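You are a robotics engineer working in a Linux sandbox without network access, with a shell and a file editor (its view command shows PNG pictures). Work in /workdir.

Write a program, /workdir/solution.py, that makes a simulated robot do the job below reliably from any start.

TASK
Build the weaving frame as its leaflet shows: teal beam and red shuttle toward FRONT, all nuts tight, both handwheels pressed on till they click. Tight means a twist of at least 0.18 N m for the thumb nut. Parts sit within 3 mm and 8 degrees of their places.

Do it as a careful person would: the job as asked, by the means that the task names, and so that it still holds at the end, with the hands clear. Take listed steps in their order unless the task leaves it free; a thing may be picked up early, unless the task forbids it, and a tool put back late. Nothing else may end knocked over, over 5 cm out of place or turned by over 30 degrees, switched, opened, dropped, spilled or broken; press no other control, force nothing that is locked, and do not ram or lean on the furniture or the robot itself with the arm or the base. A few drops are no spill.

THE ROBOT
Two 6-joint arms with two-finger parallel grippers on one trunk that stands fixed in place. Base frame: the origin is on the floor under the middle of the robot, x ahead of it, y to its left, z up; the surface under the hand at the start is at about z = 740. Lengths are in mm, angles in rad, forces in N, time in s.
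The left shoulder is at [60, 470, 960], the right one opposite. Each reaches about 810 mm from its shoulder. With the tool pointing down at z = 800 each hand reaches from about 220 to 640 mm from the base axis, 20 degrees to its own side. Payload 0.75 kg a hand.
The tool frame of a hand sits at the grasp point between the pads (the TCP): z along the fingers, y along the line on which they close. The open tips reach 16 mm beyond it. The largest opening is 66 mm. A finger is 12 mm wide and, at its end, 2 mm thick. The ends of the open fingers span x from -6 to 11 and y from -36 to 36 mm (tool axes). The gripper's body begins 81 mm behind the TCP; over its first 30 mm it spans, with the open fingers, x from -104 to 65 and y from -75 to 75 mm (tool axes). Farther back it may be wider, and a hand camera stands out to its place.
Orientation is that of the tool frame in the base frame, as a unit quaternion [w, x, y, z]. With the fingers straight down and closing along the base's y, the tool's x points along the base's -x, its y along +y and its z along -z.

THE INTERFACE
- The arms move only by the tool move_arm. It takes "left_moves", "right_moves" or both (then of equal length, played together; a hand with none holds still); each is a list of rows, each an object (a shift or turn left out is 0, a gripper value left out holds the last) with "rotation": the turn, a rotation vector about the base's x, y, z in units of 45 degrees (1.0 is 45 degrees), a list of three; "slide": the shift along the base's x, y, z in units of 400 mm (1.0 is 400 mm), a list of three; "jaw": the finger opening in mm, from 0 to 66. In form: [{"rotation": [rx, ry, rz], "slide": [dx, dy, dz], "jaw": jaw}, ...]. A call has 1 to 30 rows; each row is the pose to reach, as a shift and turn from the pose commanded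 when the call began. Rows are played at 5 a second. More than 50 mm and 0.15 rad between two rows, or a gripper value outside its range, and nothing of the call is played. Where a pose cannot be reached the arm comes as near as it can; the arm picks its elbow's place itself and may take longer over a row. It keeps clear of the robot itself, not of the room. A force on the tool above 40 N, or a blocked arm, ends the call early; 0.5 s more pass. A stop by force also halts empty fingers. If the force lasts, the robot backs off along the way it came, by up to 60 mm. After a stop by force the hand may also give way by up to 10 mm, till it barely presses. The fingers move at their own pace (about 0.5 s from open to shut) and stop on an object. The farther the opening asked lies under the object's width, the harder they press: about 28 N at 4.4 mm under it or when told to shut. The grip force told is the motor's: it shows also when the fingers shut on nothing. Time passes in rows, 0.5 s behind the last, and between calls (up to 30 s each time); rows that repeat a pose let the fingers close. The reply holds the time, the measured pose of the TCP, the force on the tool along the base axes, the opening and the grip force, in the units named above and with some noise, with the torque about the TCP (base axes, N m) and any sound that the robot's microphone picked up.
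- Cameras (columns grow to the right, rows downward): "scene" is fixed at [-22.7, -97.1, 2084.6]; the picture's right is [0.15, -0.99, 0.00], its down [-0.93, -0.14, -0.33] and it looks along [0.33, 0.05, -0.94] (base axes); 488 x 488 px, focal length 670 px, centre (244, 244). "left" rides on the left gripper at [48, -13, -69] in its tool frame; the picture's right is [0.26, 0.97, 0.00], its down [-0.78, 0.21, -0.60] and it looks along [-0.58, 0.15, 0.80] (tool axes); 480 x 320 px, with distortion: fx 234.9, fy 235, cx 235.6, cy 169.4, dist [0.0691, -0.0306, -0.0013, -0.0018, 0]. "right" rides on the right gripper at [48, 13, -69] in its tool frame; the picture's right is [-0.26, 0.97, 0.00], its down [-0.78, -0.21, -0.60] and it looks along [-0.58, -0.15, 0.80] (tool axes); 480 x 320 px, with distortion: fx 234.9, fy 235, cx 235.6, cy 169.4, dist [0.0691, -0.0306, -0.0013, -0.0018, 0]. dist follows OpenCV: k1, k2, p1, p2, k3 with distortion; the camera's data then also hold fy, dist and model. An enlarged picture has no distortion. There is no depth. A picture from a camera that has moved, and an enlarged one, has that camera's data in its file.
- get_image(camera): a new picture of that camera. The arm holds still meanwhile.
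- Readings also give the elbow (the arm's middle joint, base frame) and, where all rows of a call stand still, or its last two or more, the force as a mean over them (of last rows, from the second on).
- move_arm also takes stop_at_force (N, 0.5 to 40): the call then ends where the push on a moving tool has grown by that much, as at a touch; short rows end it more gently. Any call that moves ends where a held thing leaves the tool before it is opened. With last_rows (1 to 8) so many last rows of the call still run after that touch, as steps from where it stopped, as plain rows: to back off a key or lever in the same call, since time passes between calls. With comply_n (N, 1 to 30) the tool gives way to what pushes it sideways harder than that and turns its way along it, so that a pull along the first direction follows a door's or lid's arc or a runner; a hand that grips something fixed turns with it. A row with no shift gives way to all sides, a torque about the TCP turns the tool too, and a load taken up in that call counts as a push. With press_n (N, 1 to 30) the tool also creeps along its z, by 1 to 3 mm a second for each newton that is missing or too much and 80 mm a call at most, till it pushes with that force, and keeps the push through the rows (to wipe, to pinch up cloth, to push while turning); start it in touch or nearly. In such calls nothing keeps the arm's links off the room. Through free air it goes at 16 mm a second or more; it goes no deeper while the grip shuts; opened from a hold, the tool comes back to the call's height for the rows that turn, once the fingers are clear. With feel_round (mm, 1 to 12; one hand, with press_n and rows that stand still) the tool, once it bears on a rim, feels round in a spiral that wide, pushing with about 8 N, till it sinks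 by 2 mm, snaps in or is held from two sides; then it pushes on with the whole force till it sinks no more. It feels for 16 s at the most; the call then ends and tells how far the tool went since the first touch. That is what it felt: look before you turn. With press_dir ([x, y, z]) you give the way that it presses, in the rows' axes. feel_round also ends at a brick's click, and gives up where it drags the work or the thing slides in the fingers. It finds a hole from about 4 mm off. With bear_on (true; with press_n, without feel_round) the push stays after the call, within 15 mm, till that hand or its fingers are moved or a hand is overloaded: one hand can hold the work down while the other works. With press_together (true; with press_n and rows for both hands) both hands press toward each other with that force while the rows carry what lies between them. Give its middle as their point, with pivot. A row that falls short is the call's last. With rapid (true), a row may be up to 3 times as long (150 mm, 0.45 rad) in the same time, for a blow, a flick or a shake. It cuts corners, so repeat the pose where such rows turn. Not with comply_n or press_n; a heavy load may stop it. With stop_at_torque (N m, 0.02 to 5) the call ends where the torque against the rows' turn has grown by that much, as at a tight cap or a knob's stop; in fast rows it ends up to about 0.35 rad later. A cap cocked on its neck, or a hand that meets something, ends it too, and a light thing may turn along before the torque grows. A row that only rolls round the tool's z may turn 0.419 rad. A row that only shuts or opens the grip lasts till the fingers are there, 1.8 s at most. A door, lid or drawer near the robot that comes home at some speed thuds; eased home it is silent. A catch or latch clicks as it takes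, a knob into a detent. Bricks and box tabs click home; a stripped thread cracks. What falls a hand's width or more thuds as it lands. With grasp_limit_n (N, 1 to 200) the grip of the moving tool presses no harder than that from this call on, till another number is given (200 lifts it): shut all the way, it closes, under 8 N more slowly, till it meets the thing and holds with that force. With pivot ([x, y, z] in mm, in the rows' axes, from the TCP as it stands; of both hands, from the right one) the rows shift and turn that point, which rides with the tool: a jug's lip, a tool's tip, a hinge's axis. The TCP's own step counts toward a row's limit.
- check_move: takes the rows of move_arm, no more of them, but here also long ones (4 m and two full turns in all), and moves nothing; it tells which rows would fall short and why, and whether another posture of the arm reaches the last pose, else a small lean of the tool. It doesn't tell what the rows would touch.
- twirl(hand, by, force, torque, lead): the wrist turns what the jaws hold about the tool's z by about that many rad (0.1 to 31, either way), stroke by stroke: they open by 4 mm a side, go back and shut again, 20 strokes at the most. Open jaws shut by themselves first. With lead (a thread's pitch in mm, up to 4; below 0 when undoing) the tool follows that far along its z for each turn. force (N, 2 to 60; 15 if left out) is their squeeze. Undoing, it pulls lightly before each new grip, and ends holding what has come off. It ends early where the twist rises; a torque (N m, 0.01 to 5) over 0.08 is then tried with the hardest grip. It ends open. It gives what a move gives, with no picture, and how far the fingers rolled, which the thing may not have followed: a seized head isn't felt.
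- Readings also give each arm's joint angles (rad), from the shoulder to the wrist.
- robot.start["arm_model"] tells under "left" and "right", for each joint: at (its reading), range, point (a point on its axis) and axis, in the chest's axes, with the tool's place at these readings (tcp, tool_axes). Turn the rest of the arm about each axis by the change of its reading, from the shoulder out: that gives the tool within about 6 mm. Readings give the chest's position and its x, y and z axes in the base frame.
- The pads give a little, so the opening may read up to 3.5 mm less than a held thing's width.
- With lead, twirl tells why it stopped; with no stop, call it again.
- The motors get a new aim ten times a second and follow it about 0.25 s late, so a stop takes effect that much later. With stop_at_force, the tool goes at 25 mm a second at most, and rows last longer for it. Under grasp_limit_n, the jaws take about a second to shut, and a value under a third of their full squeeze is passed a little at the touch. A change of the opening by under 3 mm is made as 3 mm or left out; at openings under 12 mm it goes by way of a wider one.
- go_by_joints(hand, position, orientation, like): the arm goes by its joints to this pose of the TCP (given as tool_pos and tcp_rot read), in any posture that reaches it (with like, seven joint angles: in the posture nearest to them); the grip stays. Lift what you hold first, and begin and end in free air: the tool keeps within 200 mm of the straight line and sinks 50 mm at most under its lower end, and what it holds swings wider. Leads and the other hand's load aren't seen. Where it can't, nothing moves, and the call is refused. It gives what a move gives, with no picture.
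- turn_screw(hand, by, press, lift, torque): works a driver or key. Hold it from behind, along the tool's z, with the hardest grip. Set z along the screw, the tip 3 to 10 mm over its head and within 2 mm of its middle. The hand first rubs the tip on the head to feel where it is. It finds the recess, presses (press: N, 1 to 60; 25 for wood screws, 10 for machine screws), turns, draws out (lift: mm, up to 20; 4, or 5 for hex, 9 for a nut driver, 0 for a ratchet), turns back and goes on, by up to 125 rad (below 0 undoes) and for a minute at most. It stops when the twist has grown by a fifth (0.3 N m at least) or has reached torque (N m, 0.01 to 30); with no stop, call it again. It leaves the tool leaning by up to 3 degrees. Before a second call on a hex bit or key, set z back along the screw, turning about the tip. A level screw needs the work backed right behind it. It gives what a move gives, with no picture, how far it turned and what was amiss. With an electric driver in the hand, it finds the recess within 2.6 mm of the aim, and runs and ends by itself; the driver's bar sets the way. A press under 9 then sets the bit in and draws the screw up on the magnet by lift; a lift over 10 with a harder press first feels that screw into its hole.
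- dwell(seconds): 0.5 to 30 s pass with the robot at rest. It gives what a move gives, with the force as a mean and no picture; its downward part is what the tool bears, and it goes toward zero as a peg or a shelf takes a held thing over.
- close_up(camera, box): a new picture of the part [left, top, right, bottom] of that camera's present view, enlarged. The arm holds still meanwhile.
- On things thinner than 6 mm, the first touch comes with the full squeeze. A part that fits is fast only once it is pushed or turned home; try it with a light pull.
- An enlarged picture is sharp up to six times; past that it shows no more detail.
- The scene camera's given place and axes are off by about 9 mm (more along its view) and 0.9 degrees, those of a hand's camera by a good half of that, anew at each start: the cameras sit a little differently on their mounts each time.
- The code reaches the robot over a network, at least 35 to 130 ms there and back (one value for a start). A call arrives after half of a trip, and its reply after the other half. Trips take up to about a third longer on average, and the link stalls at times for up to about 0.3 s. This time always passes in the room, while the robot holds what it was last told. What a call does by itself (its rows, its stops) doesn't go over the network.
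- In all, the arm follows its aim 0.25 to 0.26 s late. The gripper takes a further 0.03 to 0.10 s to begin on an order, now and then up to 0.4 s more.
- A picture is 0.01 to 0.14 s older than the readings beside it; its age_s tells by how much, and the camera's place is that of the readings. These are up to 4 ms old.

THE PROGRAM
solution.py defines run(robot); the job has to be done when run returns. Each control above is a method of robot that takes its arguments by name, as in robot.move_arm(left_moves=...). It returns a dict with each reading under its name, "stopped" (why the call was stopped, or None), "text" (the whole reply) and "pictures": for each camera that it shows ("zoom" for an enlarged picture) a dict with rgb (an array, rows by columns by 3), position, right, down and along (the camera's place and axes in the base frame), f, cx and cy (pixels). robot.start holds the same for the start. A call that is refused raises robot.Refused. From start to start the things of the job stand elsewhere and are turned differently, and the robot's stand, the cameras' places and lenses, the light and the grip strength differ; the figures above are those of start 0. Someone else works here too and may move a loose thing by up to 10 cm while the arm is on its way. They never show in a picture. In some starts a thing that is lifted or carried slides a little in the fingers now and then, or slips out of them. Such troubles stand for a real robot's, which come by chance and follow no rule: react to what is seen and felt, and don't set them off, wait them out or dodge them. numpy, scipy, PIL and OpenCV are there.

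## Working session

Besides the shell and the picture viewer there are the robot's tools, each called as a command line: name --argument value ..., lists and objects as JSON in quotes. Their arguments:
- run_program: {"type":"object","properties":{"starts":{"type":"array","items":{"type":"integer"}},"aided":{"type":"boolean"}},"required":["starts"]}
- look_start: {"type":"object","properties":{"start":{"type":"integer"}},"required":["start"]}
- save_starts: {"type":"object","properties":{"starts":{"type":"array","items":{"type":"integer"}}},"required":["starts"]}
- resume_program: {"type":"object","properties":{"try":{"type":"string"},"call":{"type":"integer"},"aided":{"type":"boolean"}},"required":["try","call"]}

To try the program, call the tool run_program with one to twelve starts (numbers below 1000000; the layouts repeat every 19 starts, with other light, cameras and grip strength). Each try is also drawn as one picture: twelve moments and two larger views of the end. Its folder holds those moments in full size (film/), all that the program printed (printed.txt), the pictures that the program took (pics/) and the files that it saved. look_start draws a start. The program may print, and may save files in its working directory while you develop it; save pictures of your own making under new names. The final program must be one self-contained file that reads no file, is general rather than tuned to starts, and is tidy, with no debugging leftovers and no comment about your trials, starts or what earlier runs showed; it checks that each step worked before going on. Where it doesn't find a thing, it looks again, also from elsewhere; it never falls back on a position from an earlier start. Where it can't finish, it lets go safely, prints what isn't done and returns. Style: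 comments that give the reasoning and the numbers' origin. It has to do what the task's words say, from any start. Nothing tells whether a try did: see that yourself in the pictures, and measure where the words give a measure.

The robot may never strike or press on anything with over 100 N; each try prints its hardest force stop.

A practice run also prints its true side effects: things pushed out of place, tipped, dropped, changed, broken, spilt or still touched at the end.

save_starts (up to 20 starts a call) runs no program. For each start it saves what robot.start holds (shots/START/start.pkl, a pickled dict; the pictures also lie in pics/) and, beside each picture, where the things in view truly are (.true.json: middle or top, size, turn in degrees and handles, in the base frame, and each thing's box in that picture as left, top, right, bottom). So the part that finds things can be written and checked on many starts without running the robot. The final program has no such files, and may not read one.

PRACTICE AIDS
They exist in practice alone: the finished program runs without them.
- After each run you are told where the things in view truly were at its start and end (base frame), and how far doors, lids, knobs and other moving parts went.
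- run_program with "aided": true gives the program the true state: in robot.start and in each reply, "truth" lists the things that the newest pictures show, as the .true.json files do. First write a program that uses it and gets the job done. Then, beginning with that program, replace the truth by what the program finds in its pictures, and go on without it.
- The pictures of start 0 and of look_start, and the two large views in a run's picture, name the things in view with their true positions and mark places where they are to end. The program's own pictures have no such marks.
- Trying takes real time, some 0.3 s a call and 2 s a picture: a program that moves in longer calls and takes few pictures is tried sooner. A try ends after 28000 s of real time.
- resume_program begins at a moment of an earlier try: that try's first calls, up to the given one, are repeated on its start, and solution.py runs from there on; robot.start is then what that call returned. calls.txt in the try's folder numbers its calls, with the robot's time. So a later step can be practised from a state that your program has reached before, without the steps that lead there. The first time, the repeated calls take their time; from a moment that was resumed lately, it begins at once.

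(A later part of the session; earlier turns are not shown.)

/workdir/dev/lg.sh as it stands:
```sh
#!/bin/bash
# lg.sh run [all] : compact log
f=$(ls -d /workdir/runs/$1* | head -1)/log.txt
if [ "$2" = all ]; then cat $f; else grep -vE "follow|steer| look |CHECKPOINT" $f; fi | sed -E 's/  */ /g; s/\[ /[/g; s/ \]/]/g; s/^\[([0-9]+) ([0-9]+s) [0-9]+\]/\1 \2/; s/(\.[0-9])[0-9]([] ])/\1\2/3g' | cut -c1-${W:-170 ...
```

View /workdir/pics/a.png

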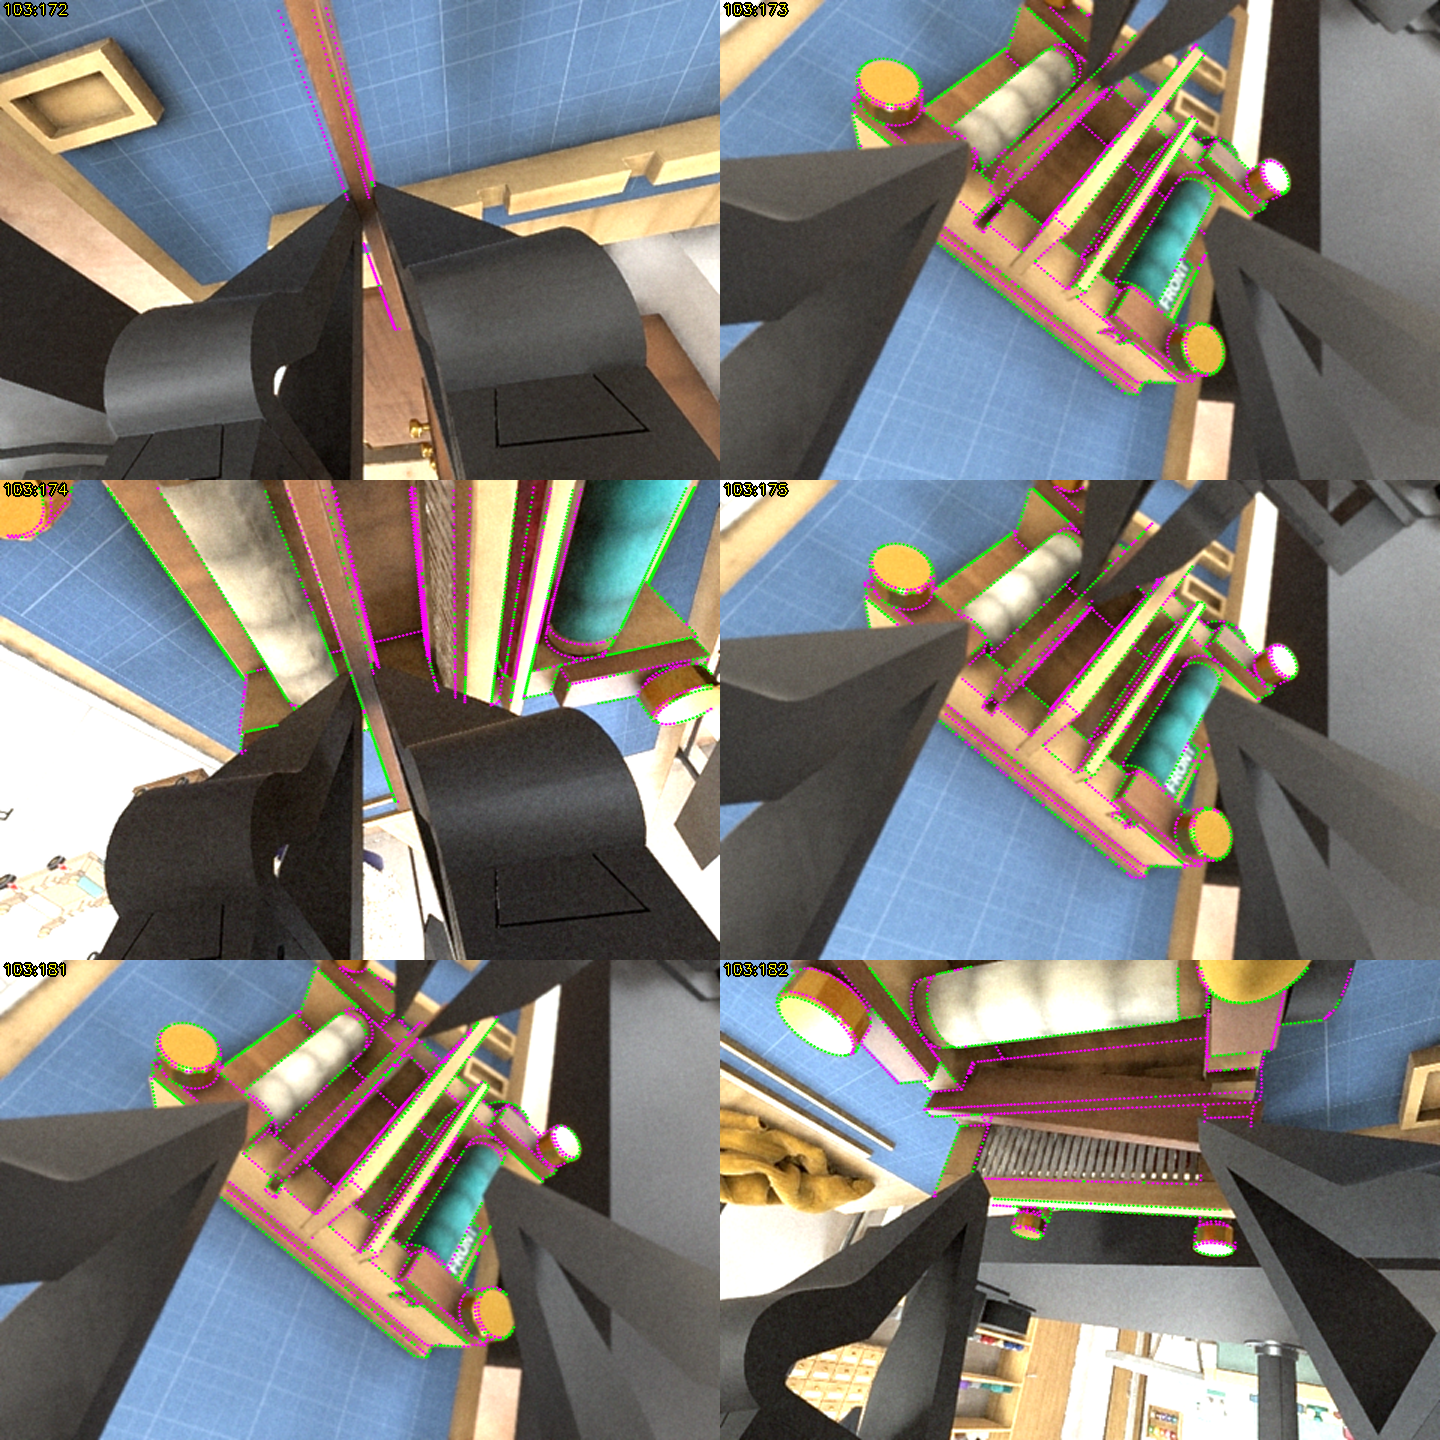

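```bash
cd /workdir/dev; W=175 ./lg.sh 064_start103 all | awk '$1>=1243 && $1<=1295' | grep -v "measure base" | cut -c1-175; cat slat2.py | head -30
```

```text
1243 1808s lagging [3.08 3.56 4.4 15.9 -12.1 -1.0] [0.9 0.7 1.2 0.1 0.9 -0.4]
1244 1810s follow right 1 [3.11 3.28 4.4 15.2 -12.1 -1.3] [-3.3 -3.5 0.3]
1244 1810s steer [3.53 3.8 -0.39 15.2 -12.1 -1.3] [3.6 -7.0 -1. 0.0 -2.4 -6.0] [-3.3 -3.5 0.3]
1245 1810s steer [1.82 0.64 -1.0 5.6 -1.4 -2.1] [1.5 -9.0 0.1 1.7 -2.5 -7.1] [-2.9 -3.8 0.3]
1246 1811s steer [1.4 0.24 -1.41 5.7 -0.5 -3.7] [1.6 -10.9 2.1 -2.0 -6.8 -2.8] [-3.0 -4.5 0.1]
1247 1812s steer [-1.72 -2.73 -0.6 -7.2 14.1 -4.8] [1.4 -8.6 2. -2.0 7.6 2.6] [0.2 0.7 0.1]
1248 1813s steer [-1.62 -1.05 -1.0 -0.0 12.1 -5.0] [2.0 -9.7 2.7 -0.4 10.9 6.9] [0.3 -0.1 -0.4]
1249 1813s steer [-0.38 -0.6 -2. 1.58 6.2 -1.7] [1.8 -8.3 2. -1.2 11.8 7.4] [-0. -0.1 -0.2]
1250 1814s steer [0.44 -0. -2. 4.69 2.4 1.5] [1.4 -6.2 1.8 -1.4 8.6 4.4] [-1.3 -2.3 0.6]
1251 1815s steer [0.94 0.7 -1.7 8.42 -1.4 3.6] [1.6 -6.2 2.2 -2.9 3.4 1.2] [-2. -2.4 2.0]
1252 1816s steer [1.03 0.43 -1.6 8.9 -0.1 2.5] [0.7 -5.8 1.9 -2.4 1.1 -1.5] [-1.6 -1.6 1.3]
1253 1817s lowered 14.1 of 15.5 owed 2.42 [1.14 0.9 -14.1 13.3 -0.2 0.5] [-3. -2.6 1.4]
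1254 1817s #175 look left True [-0. -0.1 -0.1 -0.5 0.8 0.7] 1 0.55
1255 1817s #176 look right True [0.2 -0.3 0.6 2.5 -0.5 0.6] 6 0.56
1255 1817s measure shed stick 1 tries 12 0.5 [0.89 -0.11 -0.6 -17.6 0.3 13.1]
1255 1817s ends [np.float64(0.73), np.float64(0.7), np.float64(0.74), np.float64(0.69), np.float64(0.76)] [-2.44 -9.03 -0.3 -14.9 -58.2 -17.2]
1255 1817s peck 1 height 9.81 True [-2.49 -1.6 -9.8 32.2 1.0 -26.1]
1256 1820s lagging [-1.96 -3.35 -3.6 -13.0 10.2 -2.3] [0.9 0.7 1.1 0.1 0.9 -0.3]
1257 1821s follow right 5 [-2.07 -3.78 -4.3 -14.5 11.0 -2.7] [0.3 -0.0 -1.9]
1258 1823s follow right 4 [1.7 -0.34 3.25 2.7 -3.6 -1.4] [1.0 1.5 -0.2]
1258 1823s steer [1.83 -0.25 -1.0 2.7 -3.6 -1.4] [-6.6 -16.1 -1. 4.2 -2.4 3.4] [1.0 1.5 -0.2]
1259 1823s steer [1.49 -0.01 -1.3 3.4 -2.7 -0.9] [-6.4 -14.3 -0.9 -0.1 -6.3 5.4] [-0.1 0.5 -0.8]
1260 1824s steer [0.87 0.3 -2. 3.24 -2.4 -0.2] [-5.2 -11.9 -0.7 -4.5 -10.6 7.7] [-0.5 -1.1 0.3]
1261 1825s steer [-0.38 -0.23 -2. -0.7 0.0 2.2] [-4.0 -9.1 -0.6 -6.6 -9.9 7.5] [-0.2 -0.1 -0.2]
1262 1826s steer [-1.89 0.7 -0.99 2.5 6.2 4.1] [-3.8 -5.9 -1.3 3.5 -8.7 0.1] [-0.8 -0.4 0.8]
1263 1826s steer [-0.96 0.54 -1.8 1.7 2.9 3.6] [-4.1 -4.5 -2.5 7.1 -7.8 -3.8] [-0.7 -0.8 2.3]
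1264 1827s steer [-0.58 0.48 -2. 1.4 0.8 1.5] [-3.6 -2.1 -1.9 8.3 -10.6 -4.6] [-2.2 -2.1 1.4]
1265 1828s steer [-0.25 0.01 -2. 1.1 -1.4 2.4] [-3.9 -2.6 -1.0 9.2 -10.9 -7.4] [-2.1 -2.2 1.1]
1266 1829s steer [-0.33 -0.04 -2. 2.0 -2.0 3.5] [-3.9 -3.9 -1.3 10.4 -8.7 -10.6] [-1.0 -2.3 0.3]
1267 1829s steer [-0.68 -0.59 -2. -0.4 -0.1 -1.5] [-3.4 -2.2 -1.6 9.0 -5.8 -6.4] [-1.2 -1.4 1.2]
1268 1830s steer [-0.55 -0.75 -2. -0.7 0.1 -4.3] [-3.4 -0.4 -1.9 8.4 -3.6 -1.7] [0.3 1.7 0.9]
1269 1831s steer [0.35 -0.59 -2. 0.8 -3.8 -1.8] [-4.0 0.4 -2.2 6.6 -3.8 -1.0] [-0.4 -2.9 3.5]
1270 1832s steer [-0.05 -0.7 -1.82 0.2 -3.1 -1.3] [-3.7 1.6 -2.4 4.3 -2.1 1.2] [0.2 -0.3 3.4]
1271 1832s lowered 15.92 of 15.5 owed 10.62 [-0.2 -0.8 -15.9 -0.1 -2.4 -1.2] [-1.0 0.3 3.1]
1272 1832s #177 look left True [-0. 0.1 -0.2 -1.3 1.3 0.8] 1 0.55
1273 1832s #178 look right True [-0.1 -0.3 -0.1 1.4 -0.4 1.2] 1 0.56
1273 1832s measure shed stick 1 tries 12 0.53 [1.93 2.4 -4.6 79.9 -34.7 34.9]
1273 1832s ends [np.float64(0.73), np.float64(0.7), np.float64(0.75), np.float64(0.68), np.float64(0.76)] [-2.09 -8.92 -1.2 -12.0 -82.3 -31.2]
1273 1832s peck 2 height 7.55 True [-2.45 -6.9 -7.5 -80.4 27.0 -20.2]
1274 1836s follow right 5 [-0.76 -0.78 -1.8 -0.8 3.2 -2.5] [0.3 -0.3 -2.7]
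1275 1837s follow right 6 [-1.22 0.52 -2.1 -4.5 3.9 1.6] [-0.5 -0.7 1.3]
1275 1837s steer [-1.38 0.34 -1.4 -4.5 3.9 1.6] [6.3 -7.1 -5.0 -1.6 -2.4 4.2] [-0.5 -0.7 1.3]
1276 1838s steer [-0.02 -0.17 -2. -2.7 1.1 3.6] [4.0 -8.5 -4.7 2.6 -1.7 -2.6] [0.1 -0.6 1.3]
1277 1839s steer [0.09 -0.28 -2. -2.2 0.7 4.6] [3.6 -7.6 -5.0 2.8 -1.0 -6.6] [-0.8 -0.1 1.3]
1278 1840s steer [2.3 1.88 -0.67 10.1 -8.6 1.9] [3.1 -11.6 -5.2 1.0 -10.8 -8.1] [-2.0 -2.1 0.7]
1279 1840s steer [1.11 -0.06 -1.8 3.0 -4.1 2.7] [3.0 -12.9 -4.8 -1.9 -9.4 -9.3] [-1. -1.2 0.2]
1280 1841s steer [-0.44 -1.89 -1.0 -4.9 2.6 1.6] [3.0 -10.3 -5.0 -4.4 -2.2 -8.7] [1.4 1.2 0.3]
1281 1842s steer [-0.05 -1.16 -1.7 -0.9 2.6 -8.1] [3.2 -10.2 -4.8 -7.2 -0.9 1.3] [-0.1 -1.7 2.2]
1282 1843s steer [0.29 0.34 -2. 6.8 1.1 -9.7] [3.0 -11.2 -4.8 -6.2 -3.5 8.1] [-1.8 -2.2 1.2]
1283 1844s steer [-0.06 -0.23 -2. 3.9 0.6 -3.5] [3.2 -9.1 -4.9 -7.3 -3.2 9.4] [0. -0.5 0.9]
1284 1844s steer [0.34 1.73 -1.1 14.6 -2.7 3.2] [2.7 -13.0 -5.0 -1.9 -7.7 2.2] [-2.6 -3.8 0.1]
1285 1845s steer [-1.28 -0.52 -1.4 5.9 5.3 4.6] [1.9 -11.3 -5.1 2.9 -1.3 -3.3] [0.7 1.2 1.0]
1286 1846s steer [0.24 -0.58 -2. 5.8 -0.3 -0.2] [2.0 -9.7 -5.4 -1.0 -2.0 -0.2] [-0.3 -1.6 1.3]
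1287 1847s steer [0.01 -0.14 -2. 7.4 -0.2 1.8] [2.2 -8.0 -6.1 -1.2 -2.1 -2.0] [0.5 -0.5 1.7]
1288 1848s steer [-0.35 -0.67 -2. 5.2 1.2 2.0] [2.2 -5.6 -6.2 -1.5 -0.3 -3.3] [0.8 1.1 1.0]
1289 1848s steer [-0.3 -0.96 -1.98 5.3 2.9 0.3] [1.4 -3.6 -6.4 -0.4 1.9 -4.1] [0.3 2.3 3.9]
1290 1849s steer [0.85 0.32 -2. 12.4 -1.7 -1.3] [1.1 -4.7 -6.4 -1.6 -1.9 -2.8] [-1.9 -3.2 3.1]
1291 1850s steer [0.75 0.3 -2. 12.93 -2. -0.3] [1.1 -2.7 -5.4 -2.8 -6.4 -2.9] [-0.6 -1.8 4.5]
1292 1851s steer [0.44 -0.01 -2. 12.2 -1.1 -0.2] [1.1 -2.2 -5.6 -4. -6.7 -2.4] [-1.0 -2.2 3.7]
1293 1851s steer [0.35 -0.41 -2. 11.6 -0.7 -0.2] [0.8 -1.2 -5.0 -5.2 -7.2 -2.1] [-3.2 -5.5 6.4]
1294 1852s lowered 7.46 of 0.0 owed 8.47 [0.2 -0.5 -7.4 11.7 -0.8 -0.2] [-4.6 -6.9 7.2]
1295 1854s sliding [0.54 1.92 -0.] [0.3 1. 0.0] [-1.3 -4.1 8.2]
import sys,re,glob
for f in sorted(glob.glob(f'/workdir/runs/{sys.argv[1]}*/log.txt')):
    cur=None; out=[]
    for l in open(f):
        l=re.sub(r' +',' ',l)
        m=re.search(r'MOVE (.*?) (left|right) .*lean (.*)',l)
        if m:
            cur=m.group(1) if m.group(1) in ['heddle','shuttle','shed stick'] else None
            if cur: out.append(f'\n  {cur[:4]} {m.group(2)[0]} {m.group(3)}:')
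        if not cur: continue
        m=re.search(r'INJECT .* (\S+)$',l)
        if m: out.append(f'\n     {m.group(1)} @{l[1:].split()[0]}:')
        m=re.search(r'peck \d+ height (\S+) (\w+)',l)
        if m: out.append(f'p{float(m.group(1)):.0f}'+'T'*(m.group(2)=='True'))
        m=re.search(r'lowered (\S+) of (\S+)',l)
        if m and (float(m.group(1))>float(m.group(2))+1.5 or float(m.group(2))==0): out.append(f's{float(m.group(1)):.1f}')
        m=re.search(r'slid \[(.*?)\] \[(.*?)\] (\w+)',l)
        if m:
            a,b=([float(v) for v in m.group(k).split()] for k in (1,2)); n=(a[0]**2+a[1]**2)**.5; s=1 if a[1]>0 else -1
            out.append(f'<{s*n:+.0f}:{s*(a[0]*b[0]+a[1]*b[1])/n:+.1f},{b[2]:+.1f}'+'H'*(m.group(3)=='True')+'>')
        if 'rubbed' in l: out.append('r')
        if 'SEATED?' in l and out[-1]!='?': out.append('?')
        m=re.search(r"RESULT.*'centre': \[.*?, .*?, (.*?)\].*'tilt': (\d+)",l)
        if m: out.append(f'=> z{m.group(1)} t{m.group(2)}')
        if 'TROUBLE' in l: out.append('!'+l.split('TROUBLE')[1].strip()[-14:])
    print(f.split('/')[-2],''.join(o if o[0]=='\n' else ' '+o for o in out))
```

```bash
cd /workdir/dev; python slat2.py 064 | cut -c1-330; W=165 ./lg.sh 064_start108 all | awk '/MOVE shuttle/{c++} c>=1' | grep -v "measure base\|steer" | head -22
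```

```text
064_start100 
064_start101 
  hedd r [ 0. -0.5 -0.87]: p53T p30 p24T p29 p22 s0.1 ?
  shed r [ 0. 0. -1.]: p35T p15 p8 s0.5 ?
  shut r [ 0. -0.26 -0.97]: p36T p15 p7 s0.4 ?
064_start102 
  hedd r [ 0. -0.26 -0.97]: p52 p30T p29 s24.8 r p24T s6.2 <+6:+6.3,-1.6> s4.6 <-15:-13.8,+0.6> s4.0 <+14:+4.6,-3.9> s0.0 ?
  shut r [ 0. -0.26 -0.97]: p38T p16T p13T s5.2 <+6:+3.6,-4.0> s0.3 ?
  shed r [ 0. -0.26 -0.97]: p38 p16T p14 p7 s-1.2 ?
064_start103 
  hedd r [ 0. -0.5 -0.87]: p47T p19 s9.3 r r r p4 s36.2 r r p23T s9.2 r s3.9 <+6:+1.0,+0.1H> <-4:-2.8,-0.2> s3.6 <-7:-2.5,+2.4H> <+6:+3.8,-2.9> s3.3 <+8:+2.5,+1.2H> <-4:-3.4,-0.5> s3.1 <-10:-2.2,+1.9H> <+5:+3.3,-2.1> s3.0 p-1 ?
  shut r [ 0. 0. -1.]: p33 p13 s10.5 r r r p0 ?
  shed r [ 0. -0.26 -0.97]: p33 p10T p8T s7.5 <+6:+3.5,-0.1> s7.1 <-12:-12.7,+0.9> s8.4 <+18:+15.4,-5.9> s2.1 <-17:-2.7,+1.2H> <+2:+0.7,-2.6> s2.0 p-7 s0.3 ? !t in its place
  shed l [ 0. 0. -1.]: !an planned for
  shed l [ 0. 0. -1.]: !t where it was !k to its place
  shed l [ 0. 0. -1.]: !t where it was
  shed l [ 0. 0. -1.]: !t where it was
  shed l [ 0. 0. -1.]: !t where it was !k to its place
  shed l [ 0. 0.26 -0.97]: !t where it was
  shed l [ 0. -0.26 -0.97]: !t where it was
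  shed l [ 0. 0. -1.]: !t where it was
  shed l [ 0. 0. -1.]: !t where it was
  shed l [ 0. -0.26 -0.97]: !t where it was
064_start104 
  hedd r [ 0. -0.5 -0.87]: p51T p28 p21 s-0.1 ?
  shed r [ 0. -0.26 -0.97]: p54T p17T p14 s11.7 r r r p-2 s-1.9 ?
  shut r [ 0. 0.26 -0.97]: p35T p15 p7 s0.3 ?
064_start105 
  hedd r [ 0. -0.26 -0.97]: p54 p28 p23 s0.5 ?
  shut r [ 0. 0. -1.]: p37T p14 p7 s2.2 <+6:+0.6,-0.1H> <-1:-0.6,+0.0> s2.0 <-8:-0.2,-0.1H> <+1:-0.1,+0.1> ?
  shed r [ 0. 0. -1.]: p35T p15 p5 s-0.2 ?
064_start106 
  hedd r [ 0. -0.5 -0.87]: p53T p29 p22 s5.3 <-6:-4.5,+1.5H> <+7:+1.6,-6.2> s0.4 ?
  shed r [ 0. 0. -1.]: p40T p15 s13.5 r s9.8 r r r p6 s4.7 <-6:-3.0,-1.4> s7.3 <+11:+0.4,+0.0H> <-2:-1.3,-0.2> s7.6 <-5:-0.6,-0.2H> <+3:+0.9,-1.3> ? !t in its place
  shut r [ 0. -0.26 -0.97]: p34T p14T s17.1 r p12 p7 s1.6 <-6:-2.1,+1.5H> <+1:+1.1,-1.8> s1.5 <+9:+1.6,-0.1H> <-1:-0.6,-0.8> ?
  shed r [ 0. 0. -1.]: !ow in the hand s2.4
  shed r [ 0. 0. -1.]: p38T s18.6 r p13T p13T s12.0 r r r p12T !in the fingers
  shed r [ 0. 0.26 -0.97]: p38 p15 p8 s4.8 <-6:-5.8,+0.0> s4.7 <+13:+7.1,-4.7> s0.1 ?
064_start107 
  hedd r [ 0. -0.26 -0.97]: p52 p26 p23 s6.5 <-6:-5.2,-1.5> s3.7 <+13:+3.9,-4.0> s-0.6 ?
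  shut r [ 0. 0.26 -0.97]: p35T p15 p9 s7.3 <-6:-1.8,+2.0H> <+3:+0.6,-5.2> s1.8 <+8:+0.7,-1.7> s0.1 ?
  shed r [ 0. 0. -1.]: p36T p15 p4 s-0.2 ?
064_start108 
  hedd r [ 0. -0.26 -0.97]: p50T p29 p19 s7.8 <+6:+4.7,-1.4> s6.3 <-13:-10.9,-0.8> s3.2 <+15:+3.1,-2.9> s0.4 ?
  shed r [ 0. 0. -1.]: p37T p13T p15 p7T s11.3 r s-0.5 ?
  shut r [ 0. -0.26 -0.97]: ! up on its way !found: shuttle !found: shuttle !found: shuttle !found: shuttle !found: shuttle !found: shuttle !found: shuttle !found: shuttle !found: shuttle !found: shuttle !found: shuttle
064_start109 
064_start110 
  hedd r [ 0. -0.71 -0.71]: p49T p29T p27 p23 s-0.4 ?
  shed r [ 0. 0.26 -0.97]: p35T p15 p5 s-0.4 ?
  shut r [ 0. 0.26 -0.97]: p27T p16 p6 s-0.5 ?
064_start111 
  hedd r [ 0. -0.71 -0.71]: p52T p28 p23 s0.0 ? !ollow the hand
  shut r [ 0. 0.26 -0.97]: p41 p14 p6 s-0.3 ?
  shed r [ 0. 0.26 -0.97]: p36 p16 p7 s-0.1 ?
1358 2026s MOVE shuttle right 3.36 to [-30. 0.] lean [0. -0.26 -0.9]
1359 2032s follow right 28 [0.42 -0.64 -0.6 -0.4 9.3 -3.8] [0.4 -0.4 -2.]
1360 2032s #201 look right True [-0.2 -0.4 -0.1 0.5 0.1 0.3] 2 0.54
1360 2032s measure shuttle 1 tries 0 0.85 [-0.34 -1.4 1.1 -2.3 9.9 -2.4]
1360 2032s odd 0.0
1361 2034s follow right 5 [0.81 0.37 0.8 1.1 -2.7 -5.6] [1.4 0.4 2.3]
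1365 2037s reached [-0.15 0.53 1.3]
1366 2038s gripped 9.9 6
1367 2040s follow right 5 [-0.83 0.42 -0.0 1.9 4.8 6.2] [0.4 -0.6 -2.9]
1368 2040s #202 look right True [-0.3 -0.6 -0.3 0.8 -0.8 0.6] 3 0.54
1368 2040s measure shuttle 1 tries 0 0.89 [-0.87 -0.8 0.2 -16.7 -1.0 -4.6]
1369 2045s >> 'stopped in row 21 (right hand): the held thing left the tool; the commanded pose is now the measured one' stopped in row 21 (right hand): the held thi
1369 2045s follow right 28 [-43.85 73.86 -31.3 2.1 -16.7 343.8] [2.5 3.3 0.4]
1369 2045s travel [-0.13 -0.12 0.1 -0.0 0.0 0.2]
1369 2045s TROUBLE the right arm was held up on its way 
1369 2045s CHECKPOINT 1369
1372 2049s follow right 6 [1.89 -1.88 -1.0 -2.6 5.5 -7.3] [-5.6 -5.2 -1.3]
1373 2049s #203 look right True [-0.4 -0.1 0.2 -1.6 -0.7 0.2] 1 0.54
1373 2049s frame 0.63 [0.13 0.0 -0.0 0.5 2.2 -0.5]
1374 2051s follow right 5 [-1.17 0.93 0.8 -1.8 -1.5 2.9] [4.7 6.0 -0.8]
1375 2051s #204 look right True [-0.2 -0. -0. -0.3 -0.5 0.8] 0 0.53
1376 2059s follow right 29 [-0.82 -0.73 -0.3 6.2 1.4 5.5] [-4.0 -4.9 -0.6]
```

```bash
cd /workdir; ls; wc -l src/*.py; ls runs 2>/dev/null | tail -15
```

```text
__pycache__
dev
final.sh
mk.sh
mont.py
pics
runs
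shots
solution.py
src
start0
    82 src/a_geometry.py
    96 src/b_solids.py
   100 src/b_things.py
   122 src/c_kinematics.py
   293 src/d_edges.py
   233 src/e_locate.py
    96 src/f_room.py
   217 src/g_search.py
   351 src/h_arm.py
   274 src/i_bench.py
   268 src/j_grasps.py
   505 src/k_handling.py
   235 src/l_fastening.py
   310 src/m_dragging.py
   269 src/n_job.py
  3451 total
063_start89
063_start92
063_start95
064_start100
064_start101
064_start102
064_start103
064_start104
064_start105
064_start106
064_start107
064_start108
064_start109
064_start110
064_start111
```

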